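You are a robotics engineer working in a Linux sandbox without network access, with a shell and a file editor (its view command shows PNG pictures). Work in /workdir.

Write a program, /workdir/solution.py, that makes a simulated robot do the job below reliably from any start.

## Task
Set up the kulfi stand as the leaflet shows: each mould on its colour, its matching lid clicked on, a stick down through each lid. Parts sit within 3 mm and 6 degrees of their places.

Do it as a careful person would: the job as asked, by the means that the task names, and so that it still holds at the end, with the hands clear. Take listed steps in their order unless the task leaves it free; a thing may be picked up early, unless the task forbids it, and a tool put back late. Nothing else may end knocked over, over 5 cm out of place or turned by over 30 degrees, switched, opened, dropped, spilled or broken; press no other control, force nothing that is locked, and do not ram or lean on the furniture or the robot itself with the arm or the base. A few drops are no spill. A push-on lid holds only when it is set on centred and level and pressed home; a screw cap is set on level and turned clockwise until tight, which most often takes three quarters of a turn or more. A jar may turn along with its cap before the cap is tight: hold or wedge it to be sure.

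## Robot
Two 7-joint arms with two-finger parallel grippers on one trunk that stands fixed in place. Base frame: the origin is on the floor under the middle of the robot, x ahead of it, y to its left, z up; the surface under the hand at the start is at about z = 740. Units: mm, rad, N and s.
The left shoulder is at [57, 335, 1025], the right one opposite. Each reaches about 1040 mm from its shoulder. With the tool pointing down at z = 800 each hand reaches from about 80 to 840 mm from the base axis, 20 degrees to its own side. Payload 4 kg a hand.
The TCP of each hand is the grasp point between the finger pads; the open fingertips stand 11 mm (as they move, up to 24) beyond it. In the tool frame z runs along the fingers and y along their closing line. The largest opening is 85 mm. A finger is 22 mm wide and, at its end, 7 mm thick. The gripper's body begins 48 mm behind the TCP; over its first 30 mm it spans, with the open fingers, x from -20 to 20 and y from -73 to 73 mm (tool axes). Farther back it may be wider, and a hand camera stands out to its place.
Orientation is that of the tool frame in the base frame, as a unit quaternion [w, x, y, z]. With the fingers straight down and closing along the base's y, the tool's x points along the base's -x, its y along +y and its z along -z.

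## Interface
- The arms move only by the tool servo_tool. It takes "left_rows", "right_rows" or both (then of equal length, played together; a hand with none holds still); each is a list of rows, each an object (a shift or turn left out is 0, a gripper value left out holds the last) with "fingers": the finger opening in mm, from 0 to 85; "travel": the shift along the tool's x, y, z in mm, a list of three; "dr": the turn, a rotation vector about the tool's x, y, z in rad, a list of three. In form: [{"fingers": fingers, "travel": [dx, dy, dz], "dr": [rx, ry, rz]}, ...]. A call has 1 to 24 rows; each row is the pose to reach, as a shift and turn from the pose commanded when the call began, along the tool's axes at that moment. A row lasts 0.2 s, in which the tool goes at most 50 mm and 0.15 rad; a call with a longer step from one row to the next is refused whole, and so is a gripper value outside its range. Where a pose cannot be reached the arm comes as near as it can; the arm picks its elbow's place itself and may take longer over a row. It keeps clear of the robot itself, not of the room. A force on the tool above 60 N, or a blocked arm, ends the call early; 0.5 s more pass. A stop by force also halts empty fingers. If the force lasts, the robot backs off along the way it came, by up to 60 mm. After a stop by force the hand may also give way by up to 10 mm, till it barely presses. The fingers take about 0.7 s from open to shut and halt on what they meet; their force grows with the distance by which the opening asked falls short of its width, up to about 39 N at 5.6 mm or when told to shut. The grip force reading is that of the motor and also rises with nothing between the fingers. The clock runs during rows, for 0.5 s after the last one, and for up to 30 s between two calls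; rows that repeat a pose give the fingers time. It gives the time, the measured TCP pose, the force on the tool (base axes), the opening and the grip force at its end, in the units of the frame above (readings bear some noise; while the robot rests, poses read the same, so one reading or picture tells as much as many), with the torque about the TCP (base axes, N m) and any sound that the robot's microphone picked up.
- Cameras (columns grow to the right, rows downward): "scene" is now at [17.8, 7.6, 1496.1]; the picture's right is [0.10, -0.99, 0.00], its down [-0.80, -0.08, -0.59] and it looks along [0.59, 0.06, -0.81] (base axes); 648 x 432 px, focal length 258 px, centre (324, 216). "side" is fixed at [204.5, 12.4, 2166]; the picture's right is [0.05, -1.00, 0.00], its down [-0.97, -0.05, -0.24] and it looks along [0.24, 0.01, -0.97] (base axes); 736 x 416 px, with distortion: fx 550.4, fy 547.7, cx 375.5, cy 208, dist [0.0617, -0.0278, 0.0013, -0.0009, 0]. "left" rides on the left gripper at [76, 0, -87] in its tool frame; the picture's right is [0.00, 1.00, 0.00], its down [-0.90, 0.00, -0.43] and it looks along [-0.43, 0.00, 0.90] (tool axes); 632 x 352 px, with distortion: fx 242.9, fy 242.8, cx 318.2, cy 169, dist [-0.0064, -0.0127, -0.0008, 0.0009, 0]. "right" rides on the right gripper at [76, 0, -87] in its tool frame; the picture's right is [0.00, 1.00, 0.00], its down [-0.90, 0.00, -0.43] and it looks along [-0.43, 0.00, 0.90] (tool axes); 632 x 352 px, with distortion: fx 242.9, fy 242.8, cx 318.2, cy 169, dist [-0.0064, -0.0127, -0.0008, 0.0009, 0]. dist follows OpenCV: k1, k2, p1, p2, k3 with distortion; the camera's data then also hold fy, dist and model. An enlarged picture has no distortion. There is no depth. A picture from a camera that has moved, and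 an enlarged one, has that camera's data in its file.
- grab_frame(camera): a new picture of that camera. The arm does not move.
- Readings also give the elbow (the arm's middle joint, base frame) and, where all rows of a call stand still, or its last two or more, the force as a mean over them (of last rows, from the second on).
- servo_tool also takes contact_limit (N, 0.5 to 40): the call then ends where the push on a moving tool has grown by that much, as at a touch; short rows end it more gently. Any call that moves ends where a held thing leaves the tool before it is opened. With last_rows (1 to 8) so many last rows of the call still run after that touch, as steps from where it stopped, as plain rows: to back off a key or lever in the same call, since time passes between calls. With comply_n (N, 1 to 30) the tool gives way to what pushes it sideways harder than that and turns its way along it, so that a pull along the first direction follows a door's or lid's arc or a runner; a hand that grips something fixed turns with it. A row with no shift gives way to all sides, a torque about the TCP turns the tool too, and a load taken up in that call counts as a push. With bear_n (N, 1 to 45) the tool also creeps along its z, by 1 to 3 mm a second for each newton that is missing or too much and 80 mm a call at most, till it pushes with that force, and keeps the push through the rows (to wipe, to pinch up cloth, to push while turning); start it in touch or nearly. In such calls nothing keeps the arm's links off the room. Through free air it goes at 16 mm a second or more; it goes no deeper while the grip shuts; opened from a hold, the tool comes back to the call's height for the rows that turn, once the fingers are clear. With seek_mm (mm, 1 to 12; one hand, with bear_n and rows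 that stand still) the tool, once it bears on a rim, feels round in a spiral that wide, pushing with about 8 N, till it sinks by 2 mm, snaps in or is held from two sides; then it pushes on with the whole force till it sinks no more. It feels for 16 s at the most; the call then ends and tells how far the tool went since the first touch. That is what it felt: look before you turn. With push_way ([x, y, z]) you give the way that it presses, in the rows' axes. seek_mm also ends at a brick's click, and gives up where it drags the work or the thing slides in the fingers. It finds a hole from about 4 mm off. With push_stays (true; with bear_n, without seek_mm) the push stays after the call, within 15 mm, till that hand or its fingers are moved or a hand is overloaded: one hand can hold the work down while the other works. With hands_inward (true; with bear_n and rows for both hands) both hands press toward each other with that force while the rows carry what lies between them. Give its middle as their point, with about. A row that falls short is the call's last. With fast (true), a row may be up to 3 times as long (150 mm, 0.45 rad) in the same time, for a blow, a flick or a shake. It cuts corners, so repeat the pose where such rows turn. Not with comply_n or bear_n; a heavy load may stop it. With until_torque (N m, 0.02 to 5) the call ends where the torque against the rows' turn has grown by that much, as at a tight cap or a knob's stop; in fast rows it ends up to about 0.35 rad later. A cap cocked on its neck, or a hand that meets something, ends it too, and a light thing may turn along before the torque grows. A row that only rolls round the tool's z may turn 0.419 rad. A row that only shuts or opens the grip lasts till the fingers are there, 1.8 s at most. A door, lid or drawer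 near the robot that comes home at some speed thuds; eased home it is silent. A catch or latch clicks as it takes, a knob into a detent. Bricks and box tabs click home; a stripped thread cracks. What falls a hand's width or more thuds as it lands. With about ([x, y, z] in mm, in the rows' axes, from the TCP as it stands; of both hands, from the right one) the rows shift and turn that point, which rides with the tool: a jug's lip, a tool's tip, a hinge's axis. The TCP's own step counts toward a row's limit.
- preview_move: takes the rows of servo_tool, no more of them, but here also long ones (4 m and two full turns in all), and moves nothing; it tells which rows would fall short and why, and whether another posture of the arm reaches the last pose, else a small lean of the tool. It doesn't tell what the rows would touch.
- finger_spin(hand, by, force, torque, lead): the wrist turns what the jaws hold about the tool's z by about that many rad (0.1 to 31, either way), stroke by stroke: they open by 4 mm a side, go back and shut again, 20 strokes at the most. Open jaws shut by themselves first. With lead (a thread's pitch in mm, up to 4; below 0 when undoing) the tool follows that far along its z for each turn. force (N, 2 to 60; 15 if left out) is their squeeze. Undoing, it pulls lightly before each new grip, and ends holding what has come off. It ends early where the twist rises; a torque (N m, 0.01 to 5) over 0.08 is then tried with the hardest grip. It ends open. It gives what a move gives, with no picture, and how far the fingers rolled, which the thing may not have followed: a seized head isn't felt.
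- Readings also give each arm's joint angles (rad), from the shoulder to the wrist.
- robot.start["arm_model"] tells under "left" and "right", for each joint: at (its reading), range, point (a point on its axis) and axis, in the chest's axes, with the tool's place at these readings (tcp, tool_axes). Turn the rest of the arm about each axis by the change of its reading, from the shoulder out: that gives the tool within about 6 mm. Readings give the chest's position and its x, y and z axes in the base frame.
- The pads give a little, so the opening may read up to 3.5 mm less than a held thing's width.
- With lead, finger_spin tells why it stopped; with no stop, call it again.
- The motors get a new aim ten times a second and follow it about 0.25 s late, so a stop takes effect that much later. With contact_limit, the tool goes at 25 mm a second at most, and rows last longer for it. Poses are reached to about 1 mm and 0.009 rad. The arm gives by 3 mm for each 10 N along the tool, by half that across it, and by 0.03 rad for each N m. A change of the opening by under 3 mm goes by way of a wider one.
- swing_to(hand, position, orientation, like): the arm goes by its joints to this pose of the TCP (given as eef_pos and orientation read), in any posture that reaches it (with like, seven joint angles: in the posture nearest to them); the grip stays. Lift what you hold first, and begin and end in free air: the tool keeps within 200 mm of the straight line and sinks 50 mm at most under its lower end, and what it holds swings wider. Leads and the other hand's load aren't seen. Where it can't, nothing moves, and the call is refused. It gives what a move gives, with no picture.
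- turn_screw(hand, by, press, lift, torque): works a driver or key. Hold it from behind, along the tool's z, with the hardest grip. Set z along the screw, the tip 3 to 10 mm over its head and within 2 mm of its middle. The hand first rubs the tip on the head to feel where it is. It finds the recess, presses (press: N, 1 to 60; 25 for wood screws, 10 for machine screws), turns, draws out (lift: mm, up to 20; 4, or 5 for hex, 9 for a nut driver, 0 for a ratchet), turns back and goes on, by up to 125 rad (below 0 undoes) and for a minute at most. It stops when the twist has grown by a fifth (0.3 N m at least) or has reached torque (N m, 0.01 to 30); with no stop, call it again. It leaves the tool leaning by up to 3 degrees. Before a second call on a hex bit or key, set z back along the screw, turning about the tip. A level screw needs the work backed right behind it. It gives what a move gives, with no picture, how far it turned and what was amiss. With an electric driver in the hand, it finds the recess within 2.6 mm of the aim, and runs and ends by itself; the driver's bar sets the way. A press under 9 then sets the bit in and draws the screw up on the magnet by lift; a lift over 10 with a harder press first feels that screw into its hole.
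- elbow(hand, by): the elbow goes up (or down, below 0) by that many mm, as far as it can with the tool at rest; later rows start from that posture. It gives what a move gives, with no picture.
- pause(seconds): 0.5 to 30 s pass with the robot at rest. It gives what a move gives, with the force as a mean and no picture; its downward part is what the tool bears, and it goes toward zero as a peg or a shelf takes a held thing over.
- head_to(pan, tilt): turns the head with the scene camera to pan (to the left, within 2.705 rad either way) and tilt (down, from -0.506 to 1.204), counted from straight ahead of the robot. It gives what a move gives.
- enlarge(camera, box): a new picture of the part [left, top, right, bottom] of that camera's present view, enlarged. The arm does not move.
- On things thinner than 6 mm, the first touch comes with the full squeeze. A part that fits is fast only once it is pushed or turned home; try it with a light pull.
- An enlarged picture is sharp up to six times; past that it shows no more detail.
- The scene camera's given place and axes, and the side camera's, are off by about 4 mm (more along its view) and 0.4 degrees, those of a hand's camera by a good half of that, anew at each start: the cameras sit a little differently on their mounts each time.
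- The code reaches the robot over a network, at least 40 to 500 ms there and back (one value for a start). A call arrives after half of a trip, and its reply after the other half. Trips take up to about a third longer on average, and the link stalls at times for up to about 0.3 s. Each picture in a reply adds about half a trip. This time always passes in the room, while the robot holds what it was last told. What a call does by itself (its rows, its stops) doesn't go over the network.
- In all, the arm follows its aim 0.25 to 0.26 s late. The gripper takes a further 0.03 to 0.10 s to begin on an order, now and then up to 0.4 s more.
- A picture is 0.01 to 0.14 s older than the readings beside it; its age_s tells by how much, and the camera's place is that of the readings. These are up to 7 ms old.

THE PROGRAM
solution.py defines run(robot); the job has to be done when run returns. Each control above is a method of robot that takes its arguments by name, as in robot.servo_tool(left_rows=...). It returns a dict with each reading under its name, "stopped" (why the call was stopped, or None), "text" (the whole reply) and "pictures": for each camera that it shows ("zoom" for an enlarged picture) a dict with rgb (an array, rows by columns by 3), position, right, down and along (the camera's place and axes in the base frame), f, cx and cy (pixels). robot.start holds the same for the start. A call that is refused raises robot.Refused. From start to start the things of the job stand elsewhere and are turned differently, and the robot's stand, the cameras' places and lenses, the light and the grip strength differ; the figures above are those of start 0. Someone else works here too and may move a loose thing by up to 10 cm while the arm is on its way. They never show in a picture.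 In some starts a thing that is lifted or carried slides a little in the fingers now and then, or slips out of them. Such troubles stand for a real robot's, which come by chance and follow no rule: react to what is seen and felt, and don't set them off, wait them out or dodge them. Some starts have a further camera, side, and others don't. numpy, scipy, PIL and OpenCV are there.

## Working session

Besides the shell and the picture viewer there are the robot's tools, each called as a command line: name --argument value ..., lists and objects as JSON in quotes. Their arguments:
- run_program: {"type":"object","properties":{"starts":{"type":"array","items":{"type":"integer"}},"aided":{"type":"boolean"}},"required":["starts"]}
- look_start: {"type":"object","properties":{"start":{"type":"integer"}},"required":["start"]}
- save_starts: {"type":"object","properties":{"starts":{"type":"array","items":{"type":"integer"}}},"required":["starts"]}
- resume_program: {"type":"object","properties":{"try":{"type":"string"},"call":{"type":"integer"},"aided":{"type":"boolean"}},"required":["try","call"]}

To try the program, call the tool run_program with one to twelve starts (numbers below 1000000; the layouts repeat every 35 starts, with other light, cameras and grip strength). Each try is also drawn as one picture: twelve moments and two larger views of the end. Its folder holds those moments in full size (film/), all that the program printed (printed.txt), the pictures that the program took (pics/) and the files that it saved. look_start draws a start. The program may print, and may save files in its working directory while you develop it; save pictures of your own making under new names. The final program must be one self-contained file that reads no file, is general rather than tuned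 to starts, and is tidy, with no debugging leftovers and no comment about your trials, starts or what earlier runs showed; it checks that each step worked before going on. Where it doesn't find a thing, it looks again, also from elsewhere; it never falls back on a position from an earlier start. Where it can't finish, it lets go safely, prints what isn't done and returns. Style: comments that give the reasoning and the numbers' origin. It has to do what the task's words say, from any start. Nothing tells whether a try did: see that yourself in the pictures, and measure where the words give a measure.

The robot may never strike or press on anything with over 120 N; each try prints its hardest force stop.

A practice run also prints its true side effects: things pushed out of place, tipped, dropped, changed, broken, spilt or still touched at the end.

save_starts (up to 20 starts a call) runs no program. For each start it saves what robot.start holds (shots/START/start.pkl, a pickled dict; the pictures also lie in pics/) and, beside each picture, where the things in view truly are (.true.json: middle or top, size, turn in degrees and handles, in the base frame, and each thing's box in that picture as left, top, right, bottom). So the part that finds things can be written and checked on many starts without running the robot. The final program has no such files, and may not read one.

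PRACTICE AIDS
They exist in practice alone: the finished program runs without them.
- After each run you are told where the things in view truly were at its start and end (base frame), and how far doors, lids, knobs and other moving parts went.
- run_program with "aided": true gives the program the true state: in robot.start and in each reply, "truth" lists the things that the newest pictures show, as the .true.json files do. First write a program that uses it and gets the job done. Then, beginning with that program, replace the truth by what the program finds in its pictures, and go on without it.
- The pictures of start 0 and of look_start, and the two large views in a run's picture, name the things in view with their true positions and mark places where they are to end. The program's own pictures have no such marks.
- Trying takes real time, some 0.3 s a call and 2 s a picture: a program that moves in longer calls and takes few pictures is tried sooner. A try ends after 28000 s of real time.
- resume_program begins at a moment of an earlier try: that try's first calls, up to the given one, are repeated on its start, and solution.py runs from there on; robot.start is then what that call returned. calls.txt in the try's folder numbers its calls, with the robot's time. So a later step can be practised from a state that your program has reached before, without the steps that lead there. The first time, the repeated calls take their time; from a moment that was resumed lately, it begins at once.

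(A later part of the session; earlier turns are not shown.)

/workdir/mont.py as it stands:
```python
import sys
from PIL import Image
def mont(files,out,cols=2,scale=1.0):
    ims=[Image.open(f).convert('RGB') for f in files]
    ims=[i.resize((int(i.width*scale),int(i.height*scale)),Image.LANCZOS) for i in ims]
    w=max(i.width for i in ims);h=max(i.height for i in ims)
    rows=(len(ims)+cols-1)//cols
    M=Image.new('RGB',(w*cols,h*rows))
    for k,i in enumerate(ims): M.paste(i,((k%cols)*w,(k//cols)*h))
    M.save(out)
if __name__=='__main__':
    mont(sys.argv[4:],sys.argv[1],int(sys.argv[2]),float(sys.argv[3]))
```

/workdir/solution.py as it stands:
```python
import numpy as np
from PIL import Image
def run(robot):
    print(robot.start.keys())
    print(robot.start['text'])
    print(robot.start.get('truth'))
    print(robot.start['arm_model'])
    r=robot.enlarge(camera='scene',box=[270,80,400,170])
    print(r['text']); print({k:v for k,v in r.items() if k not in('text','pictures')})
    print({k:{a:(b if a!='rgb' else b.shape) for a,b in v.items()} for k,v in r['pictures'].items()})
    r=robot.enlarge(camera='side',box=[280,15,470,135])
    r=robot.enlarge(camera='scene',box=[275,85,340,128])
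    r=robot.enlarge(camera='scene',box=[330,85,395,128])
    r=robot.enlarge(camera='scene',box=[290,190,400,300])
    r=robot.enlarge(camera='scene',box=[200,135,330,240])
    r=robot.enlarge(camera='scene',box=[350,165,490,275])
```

View /tmp/a.png

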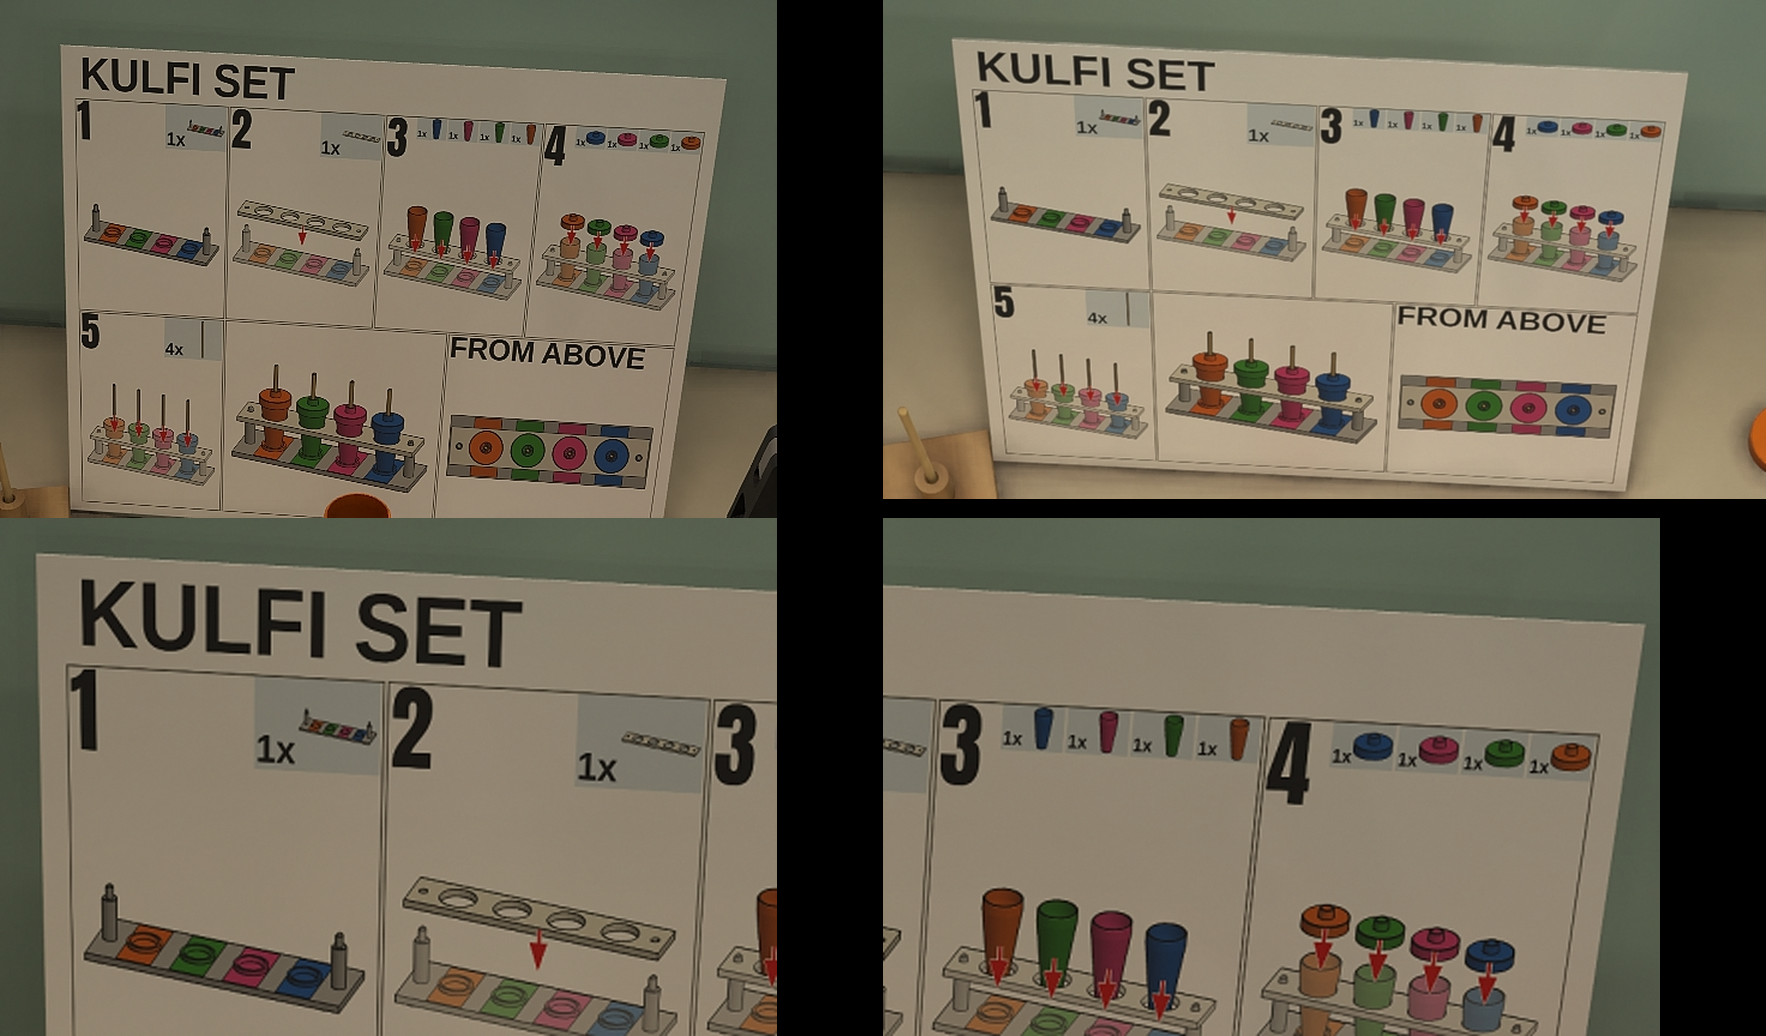

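View /tmp/b.png

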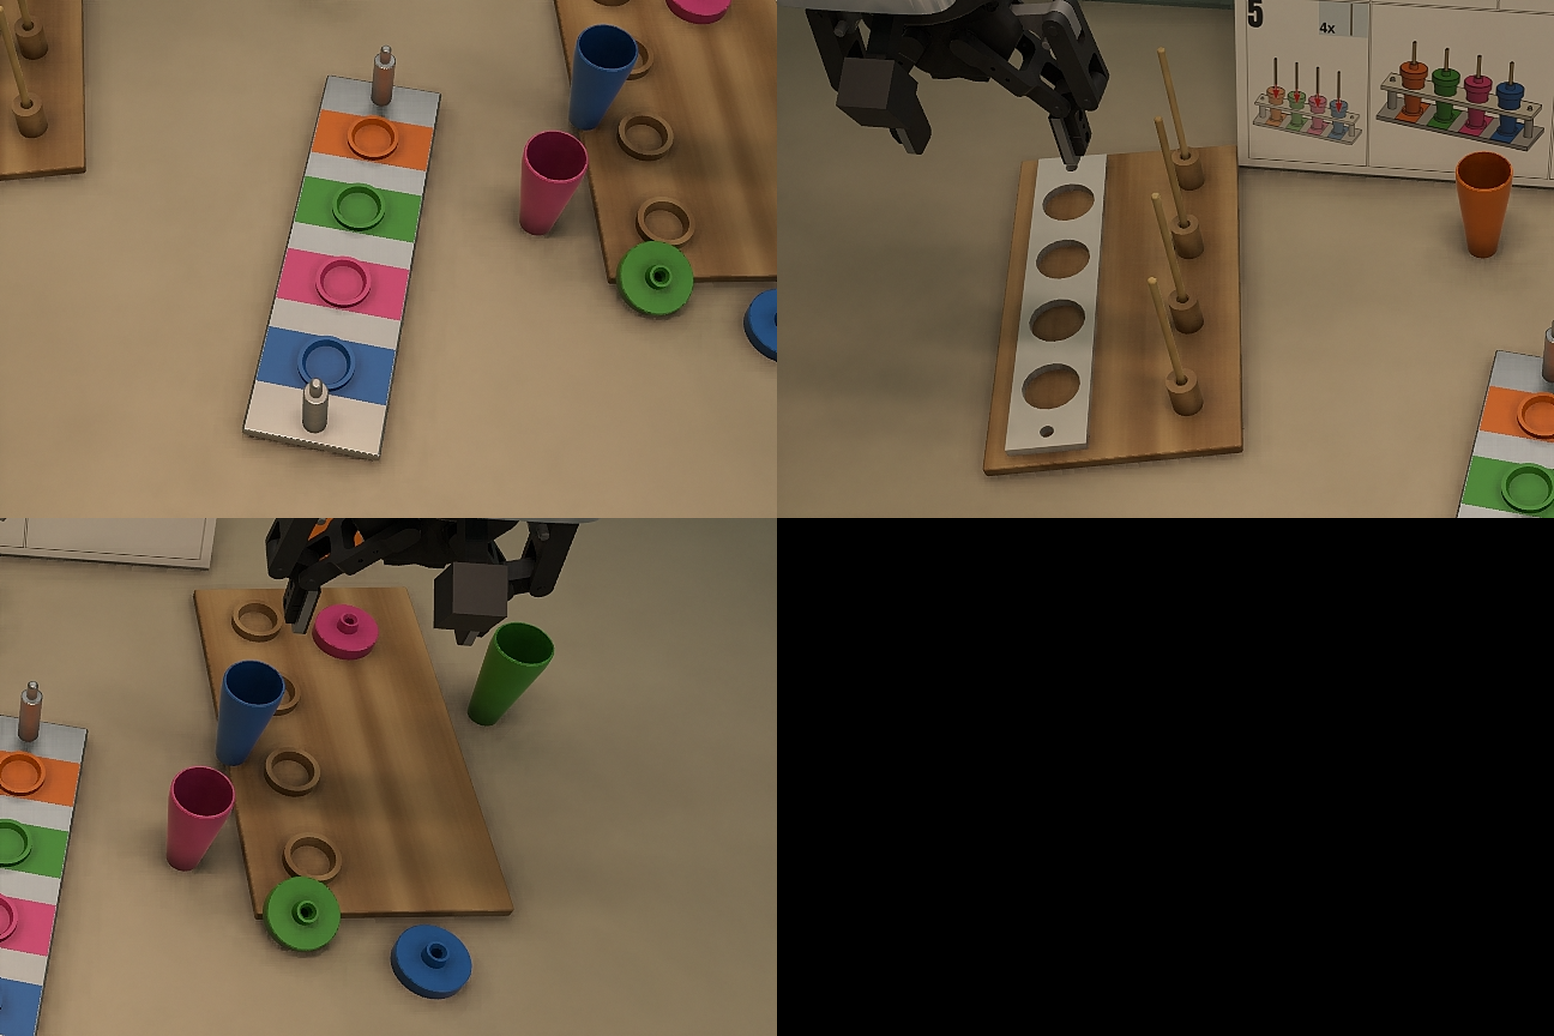

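```bash
cd /workdir; python3 mont.py /tmp/a.png 3 1.0 shots/{1,2,3,4,5,6,7,8,9}/pics/000_scene.png;  python3 mont.py /tmp/b.png 3 1.0 shots/{10,11,12,13,14,15,16,17,18}/pics/000_scene.png
python3 - <<'EOF'
import pickle,json,glob,numpy as np
for s in range(20):
    d=pickle.load(open(f'shots/{s}/start.pkl','rb'))
    T={}
    for f in glob.glob(f'shots/{s}/pics/*.true.json'):
        for t in json.load(open(f))['things']:
            T[(t['name'],tuple(t['centre']))]=t
    print('==',s,d['left_eef_pos'],d['right_eef_pos'],d['head pan, tilt'],d['chest position'],{k:(v['rgb'].shape[:2],round(v['f'])) for k,v in d['pictures'].items()}, d['pictures']['scene']['position'])
    if s<6:
      for k in sorted(T):
        t=T[k]; print('   ',t['name'],t['centre'],t['size'],t['yaw'],t['tilt'],t['foot_top_z'])
EOF
```

```text
== 0 [538.0, 321.6, 994.5] [504.6, -201.3, 989.2] [0.101, 0.937] [0.2, 0.0, 1024.8] {'scene': ((432, 648), 258), 'right': ((352, 632), 243), 'left': ((352, 632), 243), 'side': ((416, 736), 550)} [  17.8    7.6 1496.1]
    bamboo stick [532.0, 249.0, 817.0] [6.0, 6.0, 135.0] -78.0 0 [750.0, 885.0]
    bamboo stick [606.0, 265.0, 817.0] [6.0, 6.0, 135.0] -78.0 0 [750.0, 885.0]
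    bamboo stick [681.0, 280.0, 817.0] [6.0, 6.0, 135.0] -78.0 0 [750.0, 885.0]
    bamboo stick [755.0, 296.0, 817.0] [6.0, 6.0, 135.0] -78.0 0 [750.0, 885.0]
    blue kulfi mould [580.0, -166.0, 792.0] [44.0, 44.0, 85.0] 9.0 0 [750.0, 835.0]
    blue mould lid [420.0, -294.0, 750.0] [51.0, 51.0, 21.0] 46.0 0 [740.0, 761.0]
    green kulfi mould [645.0, -367.0, 782.0] [44.0, 44.0, 85.0] 161.0 0 [740.0, 825.0]
    green mould lid [441.0, -207.0, 759.0] [51.0, 51.0, 21.0] -118.0 22 [736.0, 782.0]
    kulfi parts board [607.0, -250.0, 749.0] [180.0, 310.0, 18.0] -83.0 0 [740.0, 758.0]
    kulfi parts board [633.0, 323.0, 759.0] [180.0, 310.0, 38.0] -78.0 0 [740.0, 778.0]
    kulfi stand [451.0, 3.0, 775.0] [296.0, 90.0, 71.0] 174.0 0 [740.0, 811.0]
    orange kulfi mould [713.0, 51.0, 782.0] [44.0, 44.0, 85.0] 173.0 0 [740.0, 825.0]
    orange mould lid [823.0, -264.0, 750.0] [51.0, 51.0, 21.0] -80.0 0 [740.0, 761.0]
    pink kulfi mould [490.0, -129.0, 782.0] [44.0, 44.0, 85.0] -41.0 0 [740.0, 825.0]
    pink mould lid [708.0, -262.0, 760.0] [51.0, 51.0, 21.0] 71.0 0 [750.0, 771.0]
    white mould holder [624.0, 367.0, 754.0] [292.0, 56.0, 8.0] 12.0 0 [750.0, 758.0]
== 1 [471.7, 270.0, 1064.2] [437.7, -141.3, 1090.5] [-0.07, 0.878] [-0.0, 0.1, 1024.8] {'scene': ((432, 648), 251), 'right': ((352, 632), 243), 'left': ((352, 632), 243), 'side': ((416, 736), 515)} [  21.3   -5.4 1500.6]
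    bamboo stick [519.0, 201.0, 817.0] [6.0, 6.0, 135.0] -75.0 0 [750.0, 885.0]
    bamboo stick [592.0, 220.0, 817.0] [6.0, 6.0, 135.0] -75.0 0 [750.0, 885.0]
    bamboo stick [666.0, 239.0, 817.0] [6.0, 6.0, 135.0] -76.0 0 [750.0, 885.0]
    bamboo stick [739.0, 258.0, 817.0] [6.0, 6.0, 135.0] -75.0 0 [750.0, 885.0]
    blue kulfi mould [708.0, -82.0, 783.0] [44.0, 44.0, 85.0] -107.0 0 [740.0, 825.0]
    blue mould lid [654.0, -348.0, 760.0] [51.0, 51.0, 21.0] 16.0 0 [750.0, 771.0]
    green kulfi mould [432.0, -321.0, 782.0] [44.0, 44.0, 85.0] -48.0 0 [740.0, 825.0]
    green mould lid [727.0, -272.0, 760.0] [51.0, 51.0, 21.0] -19.0 0 [750.0, 771.0]
    kulfi parts board [615.0, -270.0, 749.0] [180.0, 310.0, 18.0] -78.0 0 [740.0, 758.0]
    kulfi parts board [616.0, 280.0, 759.0] [180.0, 310.0, 38.0] -75.0 0 [740.0, 778.0]
    kulfi stand [575.0, 0.0, 775.0] [296.0, 90.0, 71.0] -90.0 0 [740.0, 811.0]
    orange kulfi mould [471.0, -94.0, 782.0] [44.0, 44.0, 85.0] 48.0 0 [740.0, 825.0]
    orange mould lid [555.0, -418.0, 750.0] [51.0, 51.0, 21.0] 121.0 0 [740.0, 761.0]
    pink kulfi mould [669.0, 81.0, 782.0] [44.0, 44.0, 85.0] 6.0 0 [740.0, 825.0]
    pink mould lid [815.0, -331.0, 750.0] [51.0, 51.0, 21.0] 35.0 0 [740.0, 761.0]
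    white mould holder [605.0, 323.0, 754.0] [292.0, 56.0, 8.0] 15.0 0 [750.0, 758.0]
== 2 [428.7, 166.6, 1072.9] [506.7, -196.4, 996.5] [-0.15, 0.974] [-0.1, -0.2, 1024.9] {'scene': ((432, 648), 287), 'right': ((352, 632), 243), 'left': ((352, 632), 243), 'side': ((416, 736), 550)} [  15.2  -10.8 1493.4]
    bamboo stick [514.0, 193.0, 817.0] [6.0, 6.0, 135.0] -76.0 0 [750.0, 885.0]
    bamboo stick [587.0, 212.0, 817.0] [6.0, 6.0, 135.0] -76.0 0 [750.0, 885.0]
    bamboo stick [661.0, 231.0, 817.0] [6.0, 6.0, 135.0] -76.0 0 [750.0, 885.0]
    bamboo stick [734.0, 250.0, 817.0] [6.0, 6.0, 135.0] -75.0 0 [750.0, 885.0]
    blue kulfi mould [673.0, -97.0, 783.0] [44.0, 44.0, 85.0] 27.0 0 [740.0, 825.0]
    blue mould lid [498.0, -434.0, 750.0] [51.0, 51.0, 21.0] -2.0 0 [740.0, 761.0]
    green kulfi mould [396.0, -285.0, 782.0] [44.0, 44.0, 85.0] -37.0 0 [740.0, 825.0]
    green mould lid [543.0, -167.0, 756.0] [51.0, 51.0, 21.0] 60.0 13 [738.0, 774.0]
    kulfi parts board [593.0, -273.0, 749.0] [180.0, 310.0, 18.0] -82.0 0 [740.0, 758.0]
    kulfi parts board [611.0, 272.0, 759.0] [180.0, 310.0, 38.0] -75.0 0 [740.0, 778.0]
    kulfi stand [452.0, 26.0, 775.0] [296.0, 90.0, 71.0] -20.0 0 [740.0, 811.0]
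    orange kulfi mould [395.0, -368.0, 782.0] [44.0, 44.0, 85.0] 63.0 0 [740.0, 825.0]
    orange mould lid [402.0, -137.0, 750.0] [51.0, 51.0, 21.0] -77.0 0 [740.0, 761.0]
    pink kulfi mould [661.0, -385.0, 782.0] [44.0, 44.0, 85.0] 88.0 0 [740.0, 825.0]
    pink mould lid [819.0, -300.0, 750.0] [51.0, 51.0, 21.0] -99.0 0 [740.0, 761.0]
    white mould holder [600.0, 315.0, 754.0] [292.0, 56.0, 8.0] 14.0 0 [750.0, 758.0]
== 3 [453.8, 299.6, 1078.1] [439.3, -135.8, 1053.3] [-0.089, 0.768] [-0.1, 0.1, 1024.8] {'scene': ((432, 648), 303), 'right': ((352, 632), 243), 'left': ((352, 632), 243), 'side': ((416, 736), 368)} [  26.6   -7.4 1509.4]
    bamboo stick [513.0, 249.0, 817.0] [6.0, 6.0, 135.0] -77.0 0 [750.0, 885.0]
    bamboo stick [587.0, 266.0, 817.0] [6.0, 6.0, 135.0] -77.0 0 [750.0, 885.0]
    bamboo stick [661.0, 283.0, 817.0] [6.0, 6.0, 135.0] -77.0 0 [750.0, 885.0]
    bamboo stick [735.0, 299.0, 817.0] [6.0, 6.0, 135.0] -77.0 0 [750.0, 885.0]
    blue kulfi mould [581.0, -384.0, 782.0] [44.0, 44.0, 85.0] -46.0 0 [740.0, 825.0]
    blue mould lid [714.0, -334.0, 750.0] [51.0, 51.0, 21.0] -29.0 0 [740.0, 761.0]
    green kulfi mould [431.0, -48.0, 782.0] [44.0, 44.0, 85.0] 152.0 0 [740.0, 825.0]
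    green mould lid [653.0, -101.0, 755.0] [51.0, 51.0, 21.0] 90.0 12 [739.0, 772.0]
    kulfi parts board [603.0, -239.0, 749.0] [180.0, 310.0, 18.0] -72.0 0 [740.0, 758.0]
    kulfi parts board [613.0, 325.0, 759.0] [180.0, 310.0, 38.0] -77.0 0 [740.0, 778.0]
    kulfi stand [575.0, 50.0, 775.0] [296.0, 90.0, 71.0] -90.0 0 [740.0, 811.0]
    orange kulfi mould [523.0, -182.0, 792.0] [44.0, 44.0, 85.0] 168.0 0 [750.0, 835.0]
    orange mould lid [777.0, -242.0, 758.0] [51.0, 51.0, 21.0] 58.0 19 [737.0, 779.0]
    pink kulfi mould [672.0, 64.0, 782.0] [44.0, 44.0, 85.0] 77.0 0 [740.0, 825.0]
    pink mould lid [487.0, -336.0, 760.0] [51.0, 51.0, 21.0] 141.0 0 [750.0, 771.0]
    white mould holder [603.0, 369.0, 754.0] [292.0, 56.0, 8.0] 13.0 0 [750.0, 758.0]
== 4 [472.6, 267.8, 1049.1] [438.6, -137.5, 1066.1] [0.101, 0.929] [-0.1, -0.0, 1024.8] {'scene': ((432, 648), 318), 'right': ((352, 632), 243), 'left': ((352, 632), 243), 'side': ((416, 736), 418)} [  18.4    7.4 1496.8]
    bamboo stick [518.0, 254.0, 817.0] [6.0, 6.0, 135.0] -76.0 0 [750.0, 885.0]
    bamboo stick [591.0, 273.0, 817.0] [6.0, 6.0, 135.0] -76.0 0 [750.0, 885.0]
    bamboo stick [665.0, 291.0, 817.0] [6.0, 6.0, 135.0] -76.0 0 [750.0, 885.0]
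    bamboo stick [739.0, 309.0, 817.0] [6.0, 6.0, 135.0] -76.0 0 [750.0, 885.0]
    blue kulfi mould [411.0, -202.0, 757.0] [44.0, 44.0, 85.0] 105.0 83 [721.0, 793.0]
    blue mould lid [683.0, -50.0, 750.0] [51.0, 51.0, 21.0] 3.0 0 [740.0, 761.0]
    green kulfi mould [405.0, -40.0, 782.0] [44.0, 44.0, 85.0] -107.0 0 [740.0, 825.0]
    green mould lid [726.0, -386.0, 750.0] [51.0, 51.0, 21.0] -138.0 0 [740.0, 761.0]
    kulfi parts board [616.0, 332.0, 759.0] [180.0, 310.0, 38.0] -76.0 0 [740.0, 778.0]
    kulfi parts board [618.0, -255.0, 749.0] [180.0, 310.0, 18.0] -82.0 0 [740.0, 758.0]
    kulfi stand [575.0, 50.0, 775.0] [296.0, 90.0, 71.0] -90.0 0 [740.0, 811.0]
    orange kulfi mould [669.0, 58.0, 782.0] [44.0, 44.0, 85.0] -142.0 0 [740.0, 825.0]
    orange mould lid [568.0, -294.0, 760.0] [51.0, 51.0, 21.0] -159.0 0 [750.0, 771.0]
    pink kulfi mould [535.0, -190.0, 792.0] [44.0, 44.0, 85.0] 125.0 0 [750.0, 835.0]
    pink mould lid [478.0, -338.0, 760.0] [51.0, 51.0, 21.0] 29.0 0 [750.0, 771.0]
    white mould holder [605.0, 376.0, 754.0] [292.0, 56.0, 8.0] 14.0 0 [750.0, 758.0]
== 5 [479.8, 255.4, 1042.2] [505.7, -198.5, 1012.9] [0.021, 0.887] [0.0, 0.1, 1024.7] {'scene': ((432, 648), 295), 'right': ((352, 632), 243), 'left': ((352, 632), 243), 'side': ((416, 736), 417)} [  21.     1.5 1499.8]
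    bamboo stick [610.0, 244.0, 817.0] [6.0, 6.0, 135.0] -77.0 0 [750.0, 885.0]
    bamboo stick [684.0, 261.0, 817.0] [6.0, 6.0, 135.0] -77.0 0 [750.0, 885.0]
    bamboo stick [758.0, 278.0, 817.0] [6.0, 6.0, 135.0] -77.0 0 [750.0, 885.0]
    bamboo stick [832.0, 295.0, 817.0] [6.0, 6.0, 135.0] -77.0 0 [750.0, 885.0]
    blue kulfi mould [710.0, -219.0, 792.0] [44.0, 44.0, 85.0] 8.0 0 [750.0, 835.0]
    blue mould lid [550.0, -335.0, 756.0] [51.0, 51.0, 21.0] 5.0 14 [739.0, 774.0]
    green kulfi mould [626.0, -271.0, 792.0] [44.0, 44.0, 85.0] 59.0 0 [750.0, 835.0]
    green mould lid [869.0, -265.0, 760.0] [51.0, 51.0, 21.0] 97.0 0 [750.0, 771.0]
    kulfi parts board [708.0, -233.0, 749.0] [180.0, 310.0, 18.0] -81.0 0 [740.0, 758.0]
    kulfi parts board [710.0, 320.0, 759.0] [180.0, 310.0, 38.0] -77.0 0 [740.0, 778.0]
    kulfi stand [542.0, 100.0, 775.0] [296.0, 90.0, 71.0] 4.0 0 [740.0, 811.0]
    orange kulfi mould [508.0, -187.0, 782.0] [44.0, 44.0, 85.0] -35.0 0 [740.0, 825.0]
    orange mould lid [636.0, -345.0, 758.0] [51.0, 51.0, 21.0] 64.0 18 [737.0, 779.0]
    pink kulfi mould [727.0, -340.0, 782.0] [44.0, 44.0, 85.0] 31.0 0 [740.0, 825.0]
    pink mould lid [656.0, -44.0, 750.0] [51.0, 51.0, 21.0] 80.0 0 [740.0, 761.0]
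    white mould holder [699.0, 364.0, 754.0] [292.0, 56.0, 8.0] 13.0 0 [750.0, 758.0]
== 6 [480.8, 253.6, 1090.3] [532.7, -107.0, 1019.6] [0.052, 0.922] [0.1, 0.0, 1024.7] {'scene': ((432, 648), 314), 'right': ((352, 632), 243), 'left': ((352, 632), 243), 'side': ((416, 736), 492)} [  19.     3.9 1497.3]
== 7 [440.4, 132.6, 1069.6] [485.5, -244.5, 992.2] [-0.119, 0.929] [-0.2, -0.0, 1024.8] {'scene': ((432, 648), 293), 'right': ((352, 632), 243), 'left': ((352, 632), 243), 'side': ((416, 736), 403)} [  18.2   -8.9 1496.8]
== 8 [478.5, 256.9, 1031.2] [448.1, -103.3, 1050.0] [0.01, 0.932] [-0.2, -0.2, 1024.9] {'scene': ((432, 648), 280), 'right': ((352, 632), 243), 'left': ((352, 632), 243), 'side': ((416, 736), 328)} [1.8400e+01 7.0000e-01 1.4964e+03]
== 9 [437.1, 143.0, 1055.1] [496.0, -222.4, 1051.5] [-0.152, 0.997] [0.0, -0.0, 1024.7] {'scene': ((432, 648), 316), 'right': ((352, 632), 243), 'left': ((352, 632), 243), 'side': ((416, 736), 536)} [  13.7  -10.7 1491.8]
== 10 [502.7, 374.9, 990.2] [452.9, -78.6, 1083.8] [0.169, 0.892] [0.0, 0.1, 1024.8] {'scene': ((432, 648), 272), 'right': ((352, 632), 243), 'left': ((352, 632), 243), 'side': ((416, 736), 371)} [  19.6   13.  1499.4]
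== 11 [492.7, 229.5, 1045.4] [424.1, -178.0, 1068.7] [-0.143, 0.944] [-0.0, -0.0, 1025.0] {'scene': ((432, 648), 247), 'right': ((352, 632), 243), 'left': ((352, 632), 243), 'side': ((416, 736), 550)} [  17.   -10.5 1495.5]
== 12 [460.9, 288.4, 1028.4] [433.1, -154.7, 1081.3] [-0.072, 0.946] [-0.0, 0.0, 1024.8] {'scene': ((432, 648), 277), 'right': ((352, 632), 243), 'left': ((352, 632), 243), 'side': ((416, 736), 440)} [  17.4   -5.3 1495.4]
== 13 [466.1, 279.4, 1066.5] [435.4, -147.8, 1092.2] [0.14, 0.876] [0.0, -0.0, 1024.6] {'scene': ((432, 648), 262), 'right': ((352, 632), 243), 'left': ((352, 632), 243), 'side': ((416, 736), 550)} [  20.9   10.7 1500.8]
== 14 [468.8, 275.0, 1060.1] [519.3, -159.0, 991.6] [-0.12, 0.937] [-0.1, -0.0, 1024.8] {'scene': ((432, 648), 305), 'right': ((352, 632), 243), 'left': ((352, 632), 243), 'side': ((416, 736), 550)} [  17.7   -8.9 1496.1]
== 15 [512.7, 180.1, 1008.7] [483.2, -248.8, 1039.8] [0.007, 0.908] [0.2, -0.3, 1024.9] {'scene': ((432, 648), 314), 'right': ((352, 632), 243), 'left': ((352, 632), 243), 'side': ((416, 736), 354)} [1.9800e+01 6.0000e-01 1.4983e+03]
== 16 [451.6, 302.8, 1086.7] [454.9, -67.3, 1068.0] [0.176, 0.888] [0.1, -0.0, 1024.7] {'scene': ((432, 648), 308), 'right': ((352, 632), 243), 'left': ((352, 632), 243), 'side': ((416, 736), 376)} [  19.7   13.5 1499.7]
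== 17 [483.7, 247.6, 1002.1] [485.7, -243.8, 989.0] [-0.065, 0.894] [-0.0, -0.0, 1024.7] {'scene': ((432, 648), 280), 'right': ((352, 632), 243), 'left': ((352, 632), 243), 'side': ((416, 736), 430)} [  20.5   -4.9 1499.4]
== 18 [435.2, 148.9, 1080.8] [538.6, -248.0, 989.1] [-0.173, 1.03] [-0.2, -0.1, 1024.6] {'scene': ((432, 648), 305), 'right': ((352, 632), 243), 'left': ((352, 632), 243), 'side': ((416, 736), 543)} [  11.5  -11.8 1489.5]
== 19 [525.1, 140.3, 1002.2] [472.0, -269.7, 1080.2] [-0.098, 0.888] [0.0, 0.3, 1024.7] {'scene': ((432, 648), 244), 'right': ((352, 632), 243), 'left': ((352, 632), 243), 'side': ((416, 736), 366)} [  20.6   -7.5 1499.7]
```

View /tmp/a.png

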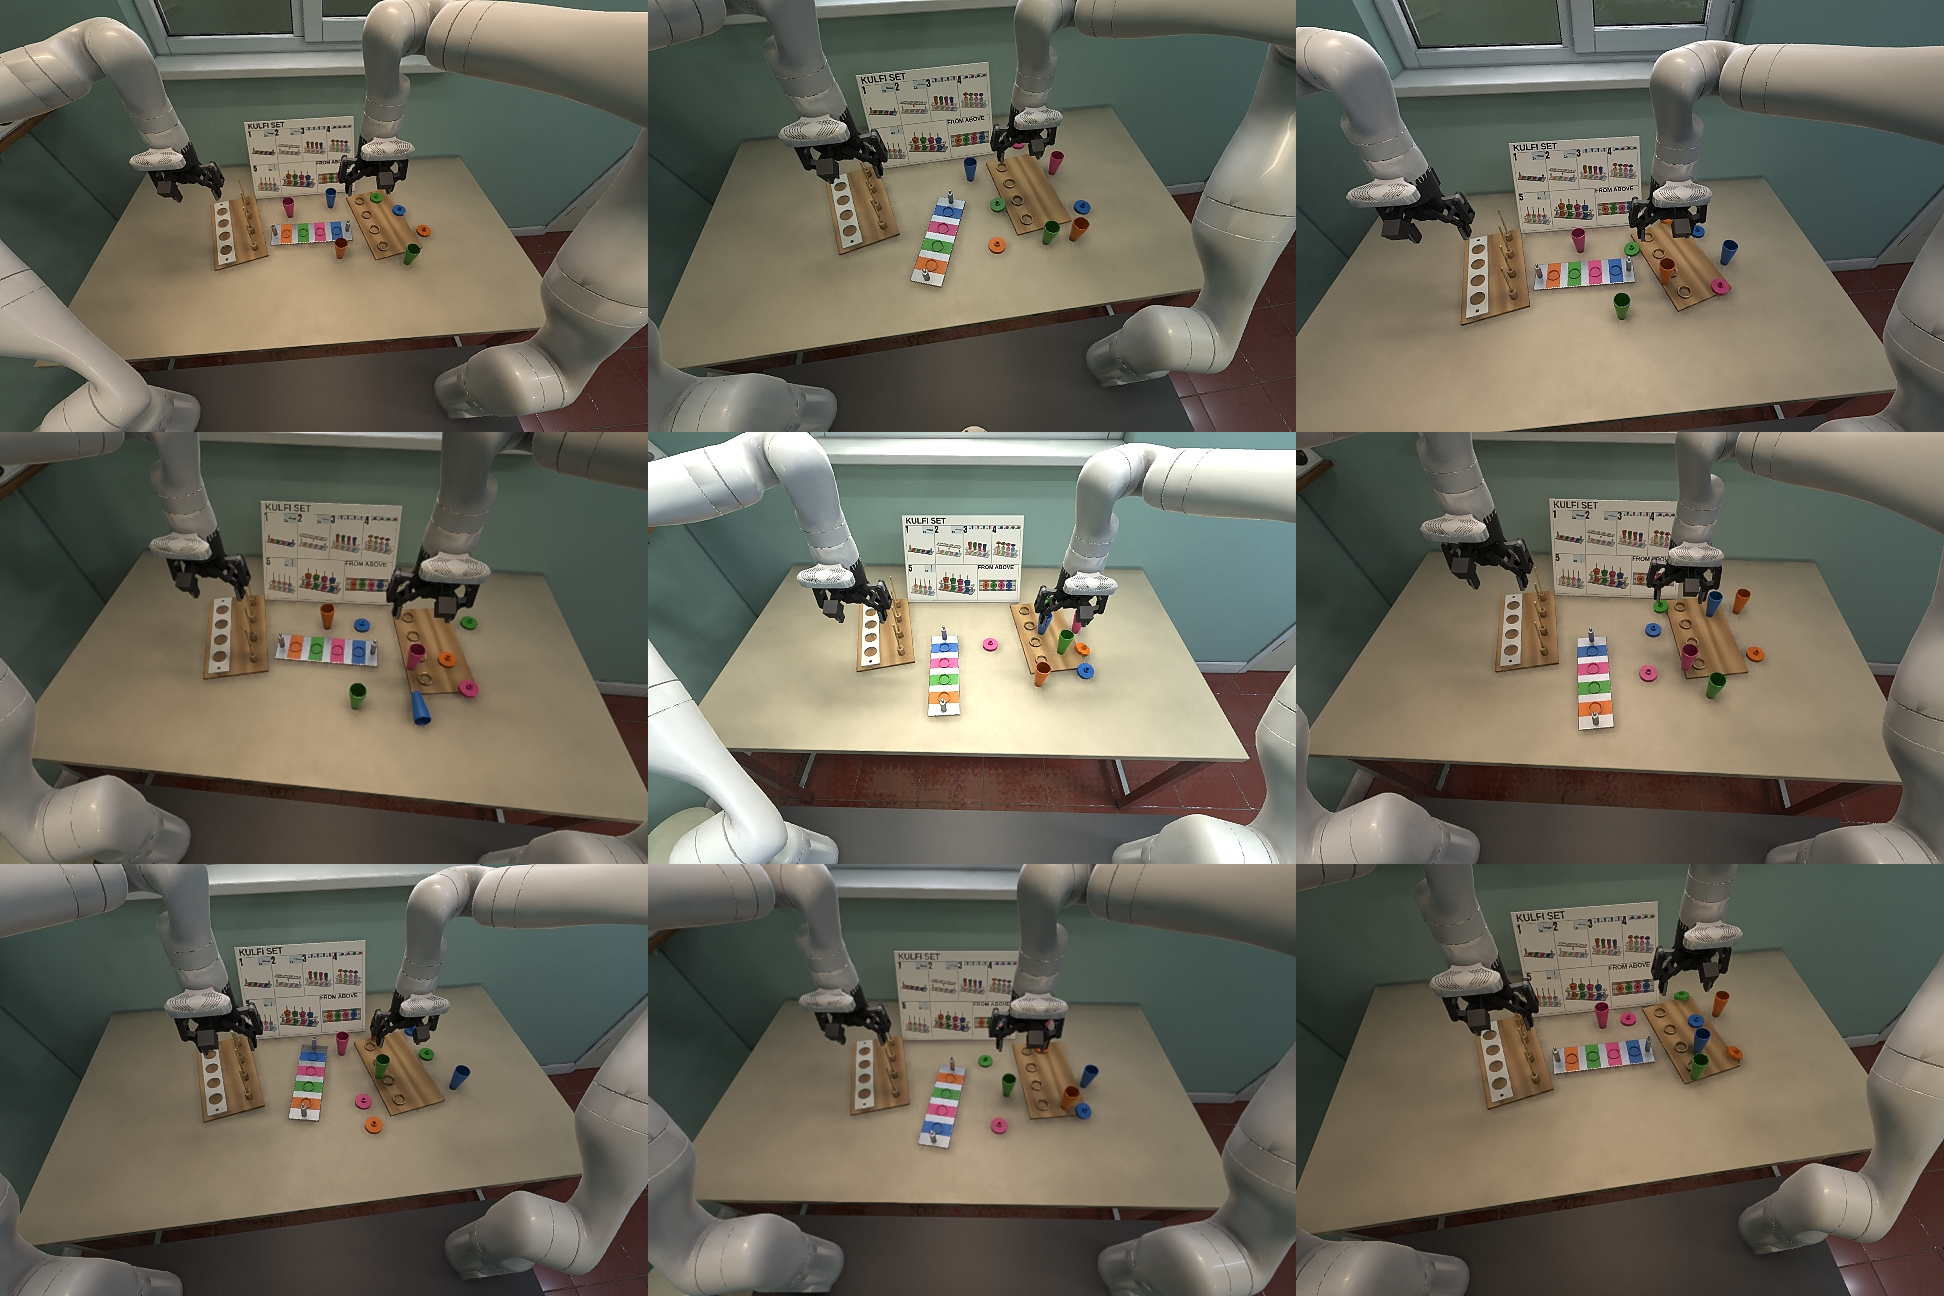

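View /tmp/b.png

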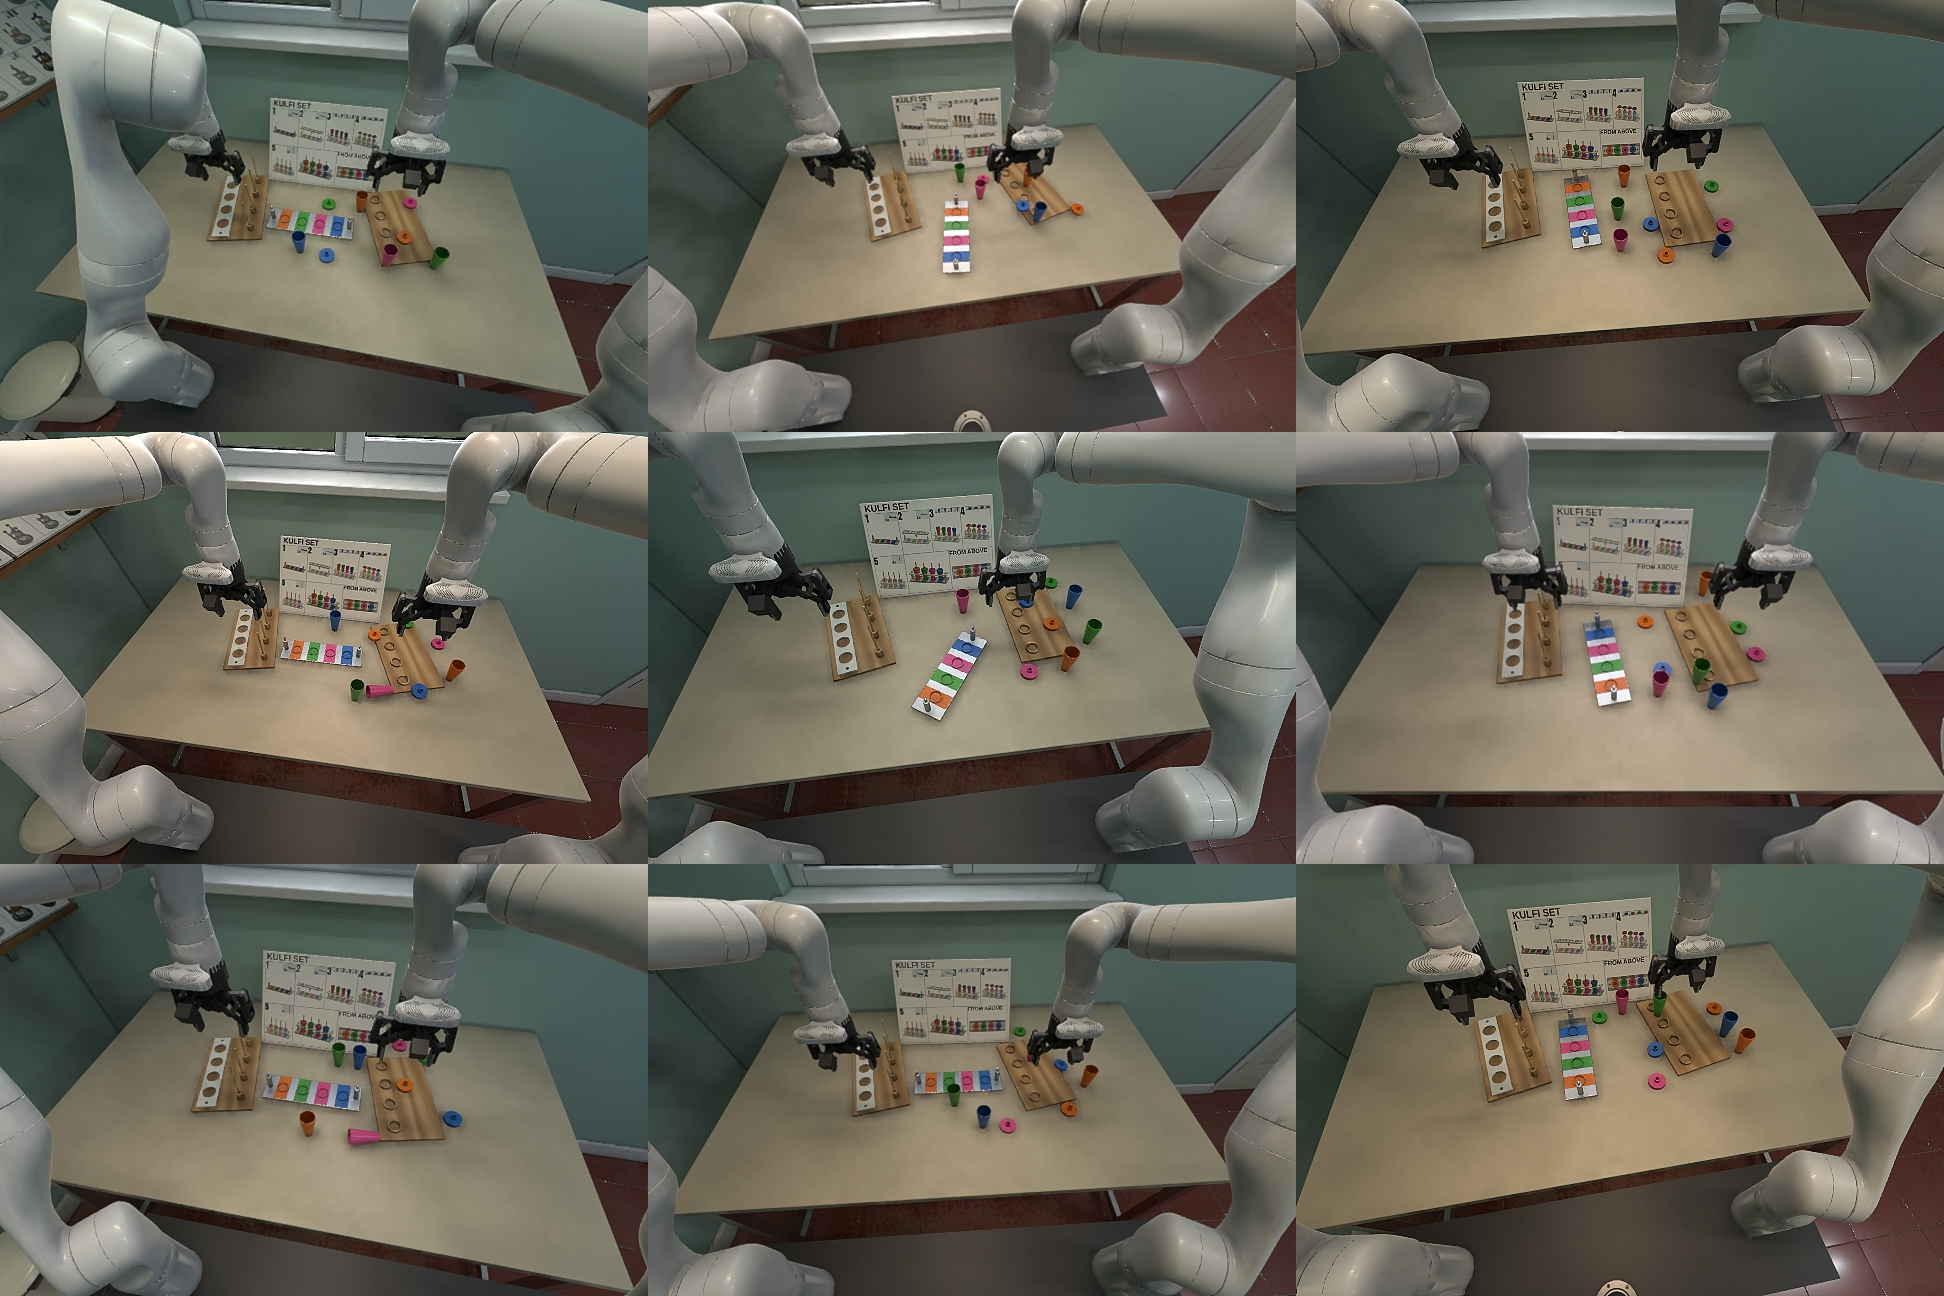

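```bash
cd /workdir; python3 - <<'EOF'
import pickle,json,glob,numpy as np
for s in range(20):
    T={}
    for f in glob.glob(f'shots/{s}/pics/*.true.json'):
        for t in json.load(open(f))['things']:
            T[(t['name'],tuple(t['centre']))]=t
    o=f'{s}: '
    L=[t for t in T.values()]
    for k in sorted(T):
        t=T[k]
        n=t['name']
        c=[int(x) for x in t['centre']]
        if 'stand' in n or 'holder' in n: o+=f"{n[-6:]}{c[:2]}/{t['yaw']:.0f} "
        elif t['tilt']>0: o+=f"{n.split()[0]}-{n.split()[-1]}{c}t{t['tilt']} "
    sm=[t for t in L if t['name'].endswith('lid') or t['name'].endswith('mould')]
    P=np.array([t['centre'][:2] for t in sm])
    D=np.linalg.norm(P[:,None]-P[None],axis=2)+np.eye(len(P))*1e3
    o+=f"| n{len(sm)} mind {D.min():.0f} x {P[:,0].min():.0f}-{P[:,0].max():.0f} y {P[:,1].min():.0f}-{P[:,1].max():.0f}"
    print(o, set(tuple(t['size']) for t in L)==set([(296.0, 90.0, 71.0),(292.0, 56.0, 8.0),(44.0, 44.0, 85.0),(6.0, 6.0, 135.0),(51.0, 51.0, 21.0),(180.0, 310.0, 38.0),(180.0, 310.0, 18.0)]))
EOF
python3 -c "import scipy,cv2,numpy;print(scipy.__version__,cv2.__version__,numpy.__version__)"; pip list 2>/dev/null | head -30; free -g
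```

```text
0: green-lid[441, -207, 759]t22  stand[451, 3]/174 holder[624, 367]/12 | n8 mind 89 x 420-823 y -367-51 True
1:  stand[575, 0]/-90 holder[605, 323]/15 | n8 mind 105 x 432-815 y -418-81 True
2: green-lid[543, -167, 756]t13  stand[452, 26]/-20 holder[600, 315]/14 | n8 mind 83 x 395-819 y -434--97 True
3: green-lid[653, -101, 755]t12  stand[575, 50]/-90 orange-lid[777, -242, 758]t19 holder[603, 369]/13 | n8 mind 106 x 431-777 y -384-64 True
4: blue-mould[411, -202, 757]t83  stand[575, 50]/-90 holder[605, 376]/14 | n8 mind 100 x 405-726 y -386-58 True
5: blue-lid[550, -335, 756]t14  stand[542, 100]/4 orange-lid[636, -345, 758]t18 holder[699, 364]/13 | n8 mind 75 x 508-869 y -345--44 True
6: green-lid[768, -102, 756]t14  stand[483, 93]/8 holder[655, 364]/12 | n8 mind 97 x 449-768 y -376--59 True
7:  stand[581, -30]/-12 holder[626, 276]/11 | n8 mind 83 x 396-759 y -476--149 True
8: blue-lid[462, -338, 759]t20  stand[490, 90]/172 holder[602, 364]/14 | n8 mind 58 x 413-823 y -365--42 True
9: green-lid[784, -340, 759]t22  stand[575, -50]/-90 orange-lid[523, -436, 760]t23 holder[605, 264]/12 | n8 mind 85 x 460-784 y -436--63 True
10:  stand[575, 150]/-90 holder[605, 464]/12 | n8 mind 88 x 458-723 y -259-163 True
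11: green-lid[849, -388, 756]t12  stand[485, -21]/174 orange-lid[523, -486, 756]t12 holder[655, 264]/12 | n8 mind 75 x 498-849 y -486--66 True
12:  stand[587, 84]/-172 holder[621, 372]/12 | n8 mind 109 x 387-686 y -381--37 True
13: blue-lid[504, -240, 758]t19  stand[625, 100]/-90 pink-mould[487, -112, 757]t83 holder[664, 419]/11 | n8 mind 85 x 456-815 y -349-67 True
14:  stand[491, -10]/-34 holder[662, 321]/14 | n8 mind 108 x 464-829 y -438--67 True
15:  stand[553, 39]/12 holder[630, 317]/9 | n8 mind 75 x 405-835 y -405--85 True
16: green-lid[779, -192, 756]t13  stand[575, 150]/-90 pink-mould[445, -20, 757]t83 holder[605, 476]/12 | n8 mind 66 x 437-831 y -265-134 True
17: blue-lid[679, -373, 757]t16  stand[625, 0]/-90 holder[665, 323]/11 | n8 mind 76 x 445-874 y -433-14 True
18: blue-lid[544, -219, 756]t12  stand[567, 20]/0 holder[611, 261]/11 | n8 mind 75 x 437-722 y -472--71 True
19: blue-mould[655, -124, 757]t83  stand[575, 0]/-90 pink-lid[482, -380, 758]t18 holder[605, 314]/12 | n8 mind 100 x 430-800 y -380--12 True
1.16.1 4.12.0 2.3.5
               total        used        free      shared  buff/cache   available
Mem:               3           0           3           0           0           3
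Swap:              0           0           0
```

```bash
mkdir -p /workdir/dev; cd /workdir; cat > dev/x0.py <<'EOF'
import numpy as np, pickle, time
from scipy.spatial.transform import Rotation as Rot
def down(psi):
    c,s=np.cos(psi),np.sin(psi)
    return np.array([[-c,-s,0],[-s,c,0],[0,0,-1.]])
class B:
    def __init__(s,robot):
        s.r=robot; s.last=robot.start; s.shots=[]
        s.cmd={h:s.pose(h) for h in('left','right')}
    def pose(s,h):
        q=s.last[h+'_orientation']
        return np.array(s.last[h+'_eef_pos'],float),Rot.from_quat([q[1],q[2],q[3],q[0]]).as_matrix()
    def move(s,h,p,R=None,fingers=None,step=40,astep=0.12,hold=0,base=None,**kw):
        p=np.array(p,float)
        while True:
            p0,R0=s.cmd[h] if base is None else s.pose(h)
            if R is None: R=R0
            d=R0.T@(p-p0); rv=Rot.from_matrix(R0.T@R).as_rotvec()
            n=max(1,int(np.ceil(max(np.linalg.norm(d)/step,np.linalg.norm(rv)/astep))))
            m=min(n,24-hold)
            rows=[{'travel':list(d*k/n),'dr':list(rv*k/n)} for k in range(1,m+1)]
            if m==n: rows+= [dict(rows[-1]) for _ in range(hold)]
            if fingers is not None:
                for r in rows: r['fingers']=fingers
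            t=time.time()
            s.last=s.r.servo_tool(**{h+'_rows':rows},**kw)
            s.cmd[h]=(p0+R0@d*m/n,R0@Rot.from_rotvec(rv*m/n).as_matrix())
            pm,Rm=s.pose(h)
            print('mv',h,np.round(pm,1),'err',np.round(pm-s.cmd[h][0],2),np.round(Rot.from_matrix(Rm@s.cmd[h][1].T).as_rotvec(),4),'F',s.last[h+'_wrist_force'],'w',s.last[h+'_width'],s.last[h+'_grasp_force'],s.last['stopped'],'j',s.last[h+'_joint angles'],'t',s.last['time_s'],round(time.time()-t,1))
            if s.last['stopped']: s.cmd[h]=s.pose(h); return False
            if m==n: return True
    def shot(s,cam,box=None,tag=''):
        t=time.time()
        if box is None: r=s.r.grab_frame(camera=cam); p=r['pictures'][cam]
        else: r=s.r.enlarge(camera=cam,box=[int(b) for b in box]); p=r['pictures']['zoom']
        p=dict(p); p['tag']=tag; p['cam']=cam
        if cam in('left','right'): p['tool']=s.pose(cam)
        s.shots.append(p); 
        return p
    def zoom(s,cam,P,halfw,tag=''):
        p0,R0=s.pose(cam)
        c=p0+R0@np.array([76,0,-87.]); A=R0@np.array([[0,1,0],[-.9028,0,-.43],[-.43,0,.9028]]).T
        v=A.T@(np.array(P)-c); u=v[:2]/v[2]*243+[318.2,169]
        hw=max(53,halfw/v[2]*243); hh=hw*352/632
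        u=np.clip(u,[hw,hh],[632-hw,352-hh])
        return s.shot(cam,[u[0]-hw,u[1]-hh,u[0]+hw,u[1]+hh],tag)
    def save(s): pickle.dump(s.shots,open('shots.pkl','wb'))
EOF
cat dev/x0.py > solution.py; cat >> solution.py <<'EOF'
def run(robot):
    b=B(robot)
    b.move('left',[450,420,1050],down(0))
    print(b.last['text']); print(list(b.last.keys())); print(list(b.last['pictures'].keys()))
    S=np.array([575,0,748.])
    for psi,h,off in [(0,960,0),(0,900,0),(-1.57,960,0),(-3.1,960,0),(-3.1,900,0),(-1.57,900,60),(-0.7,1000,0)]:
        R=down(psi)
        b.move('right',S+[0,off,h-748]+R[:,0]*((h+87-748)*0.3-76),R,hold=2)
        b.shot('right',tag='stand')
        b.zoom('right',S,200,'stand')
        if psi in(0,-3.1) and h==900:
            for y in(-130,-56,56,130): b.zoom('right',S+[0,y,30*(abs(y)>100)],70,'standz')
    print(b.r.enlarge(camera='right',box=[100,100,200,150])['text'])
    b.save()
EOF
```

```text
(no output)
```

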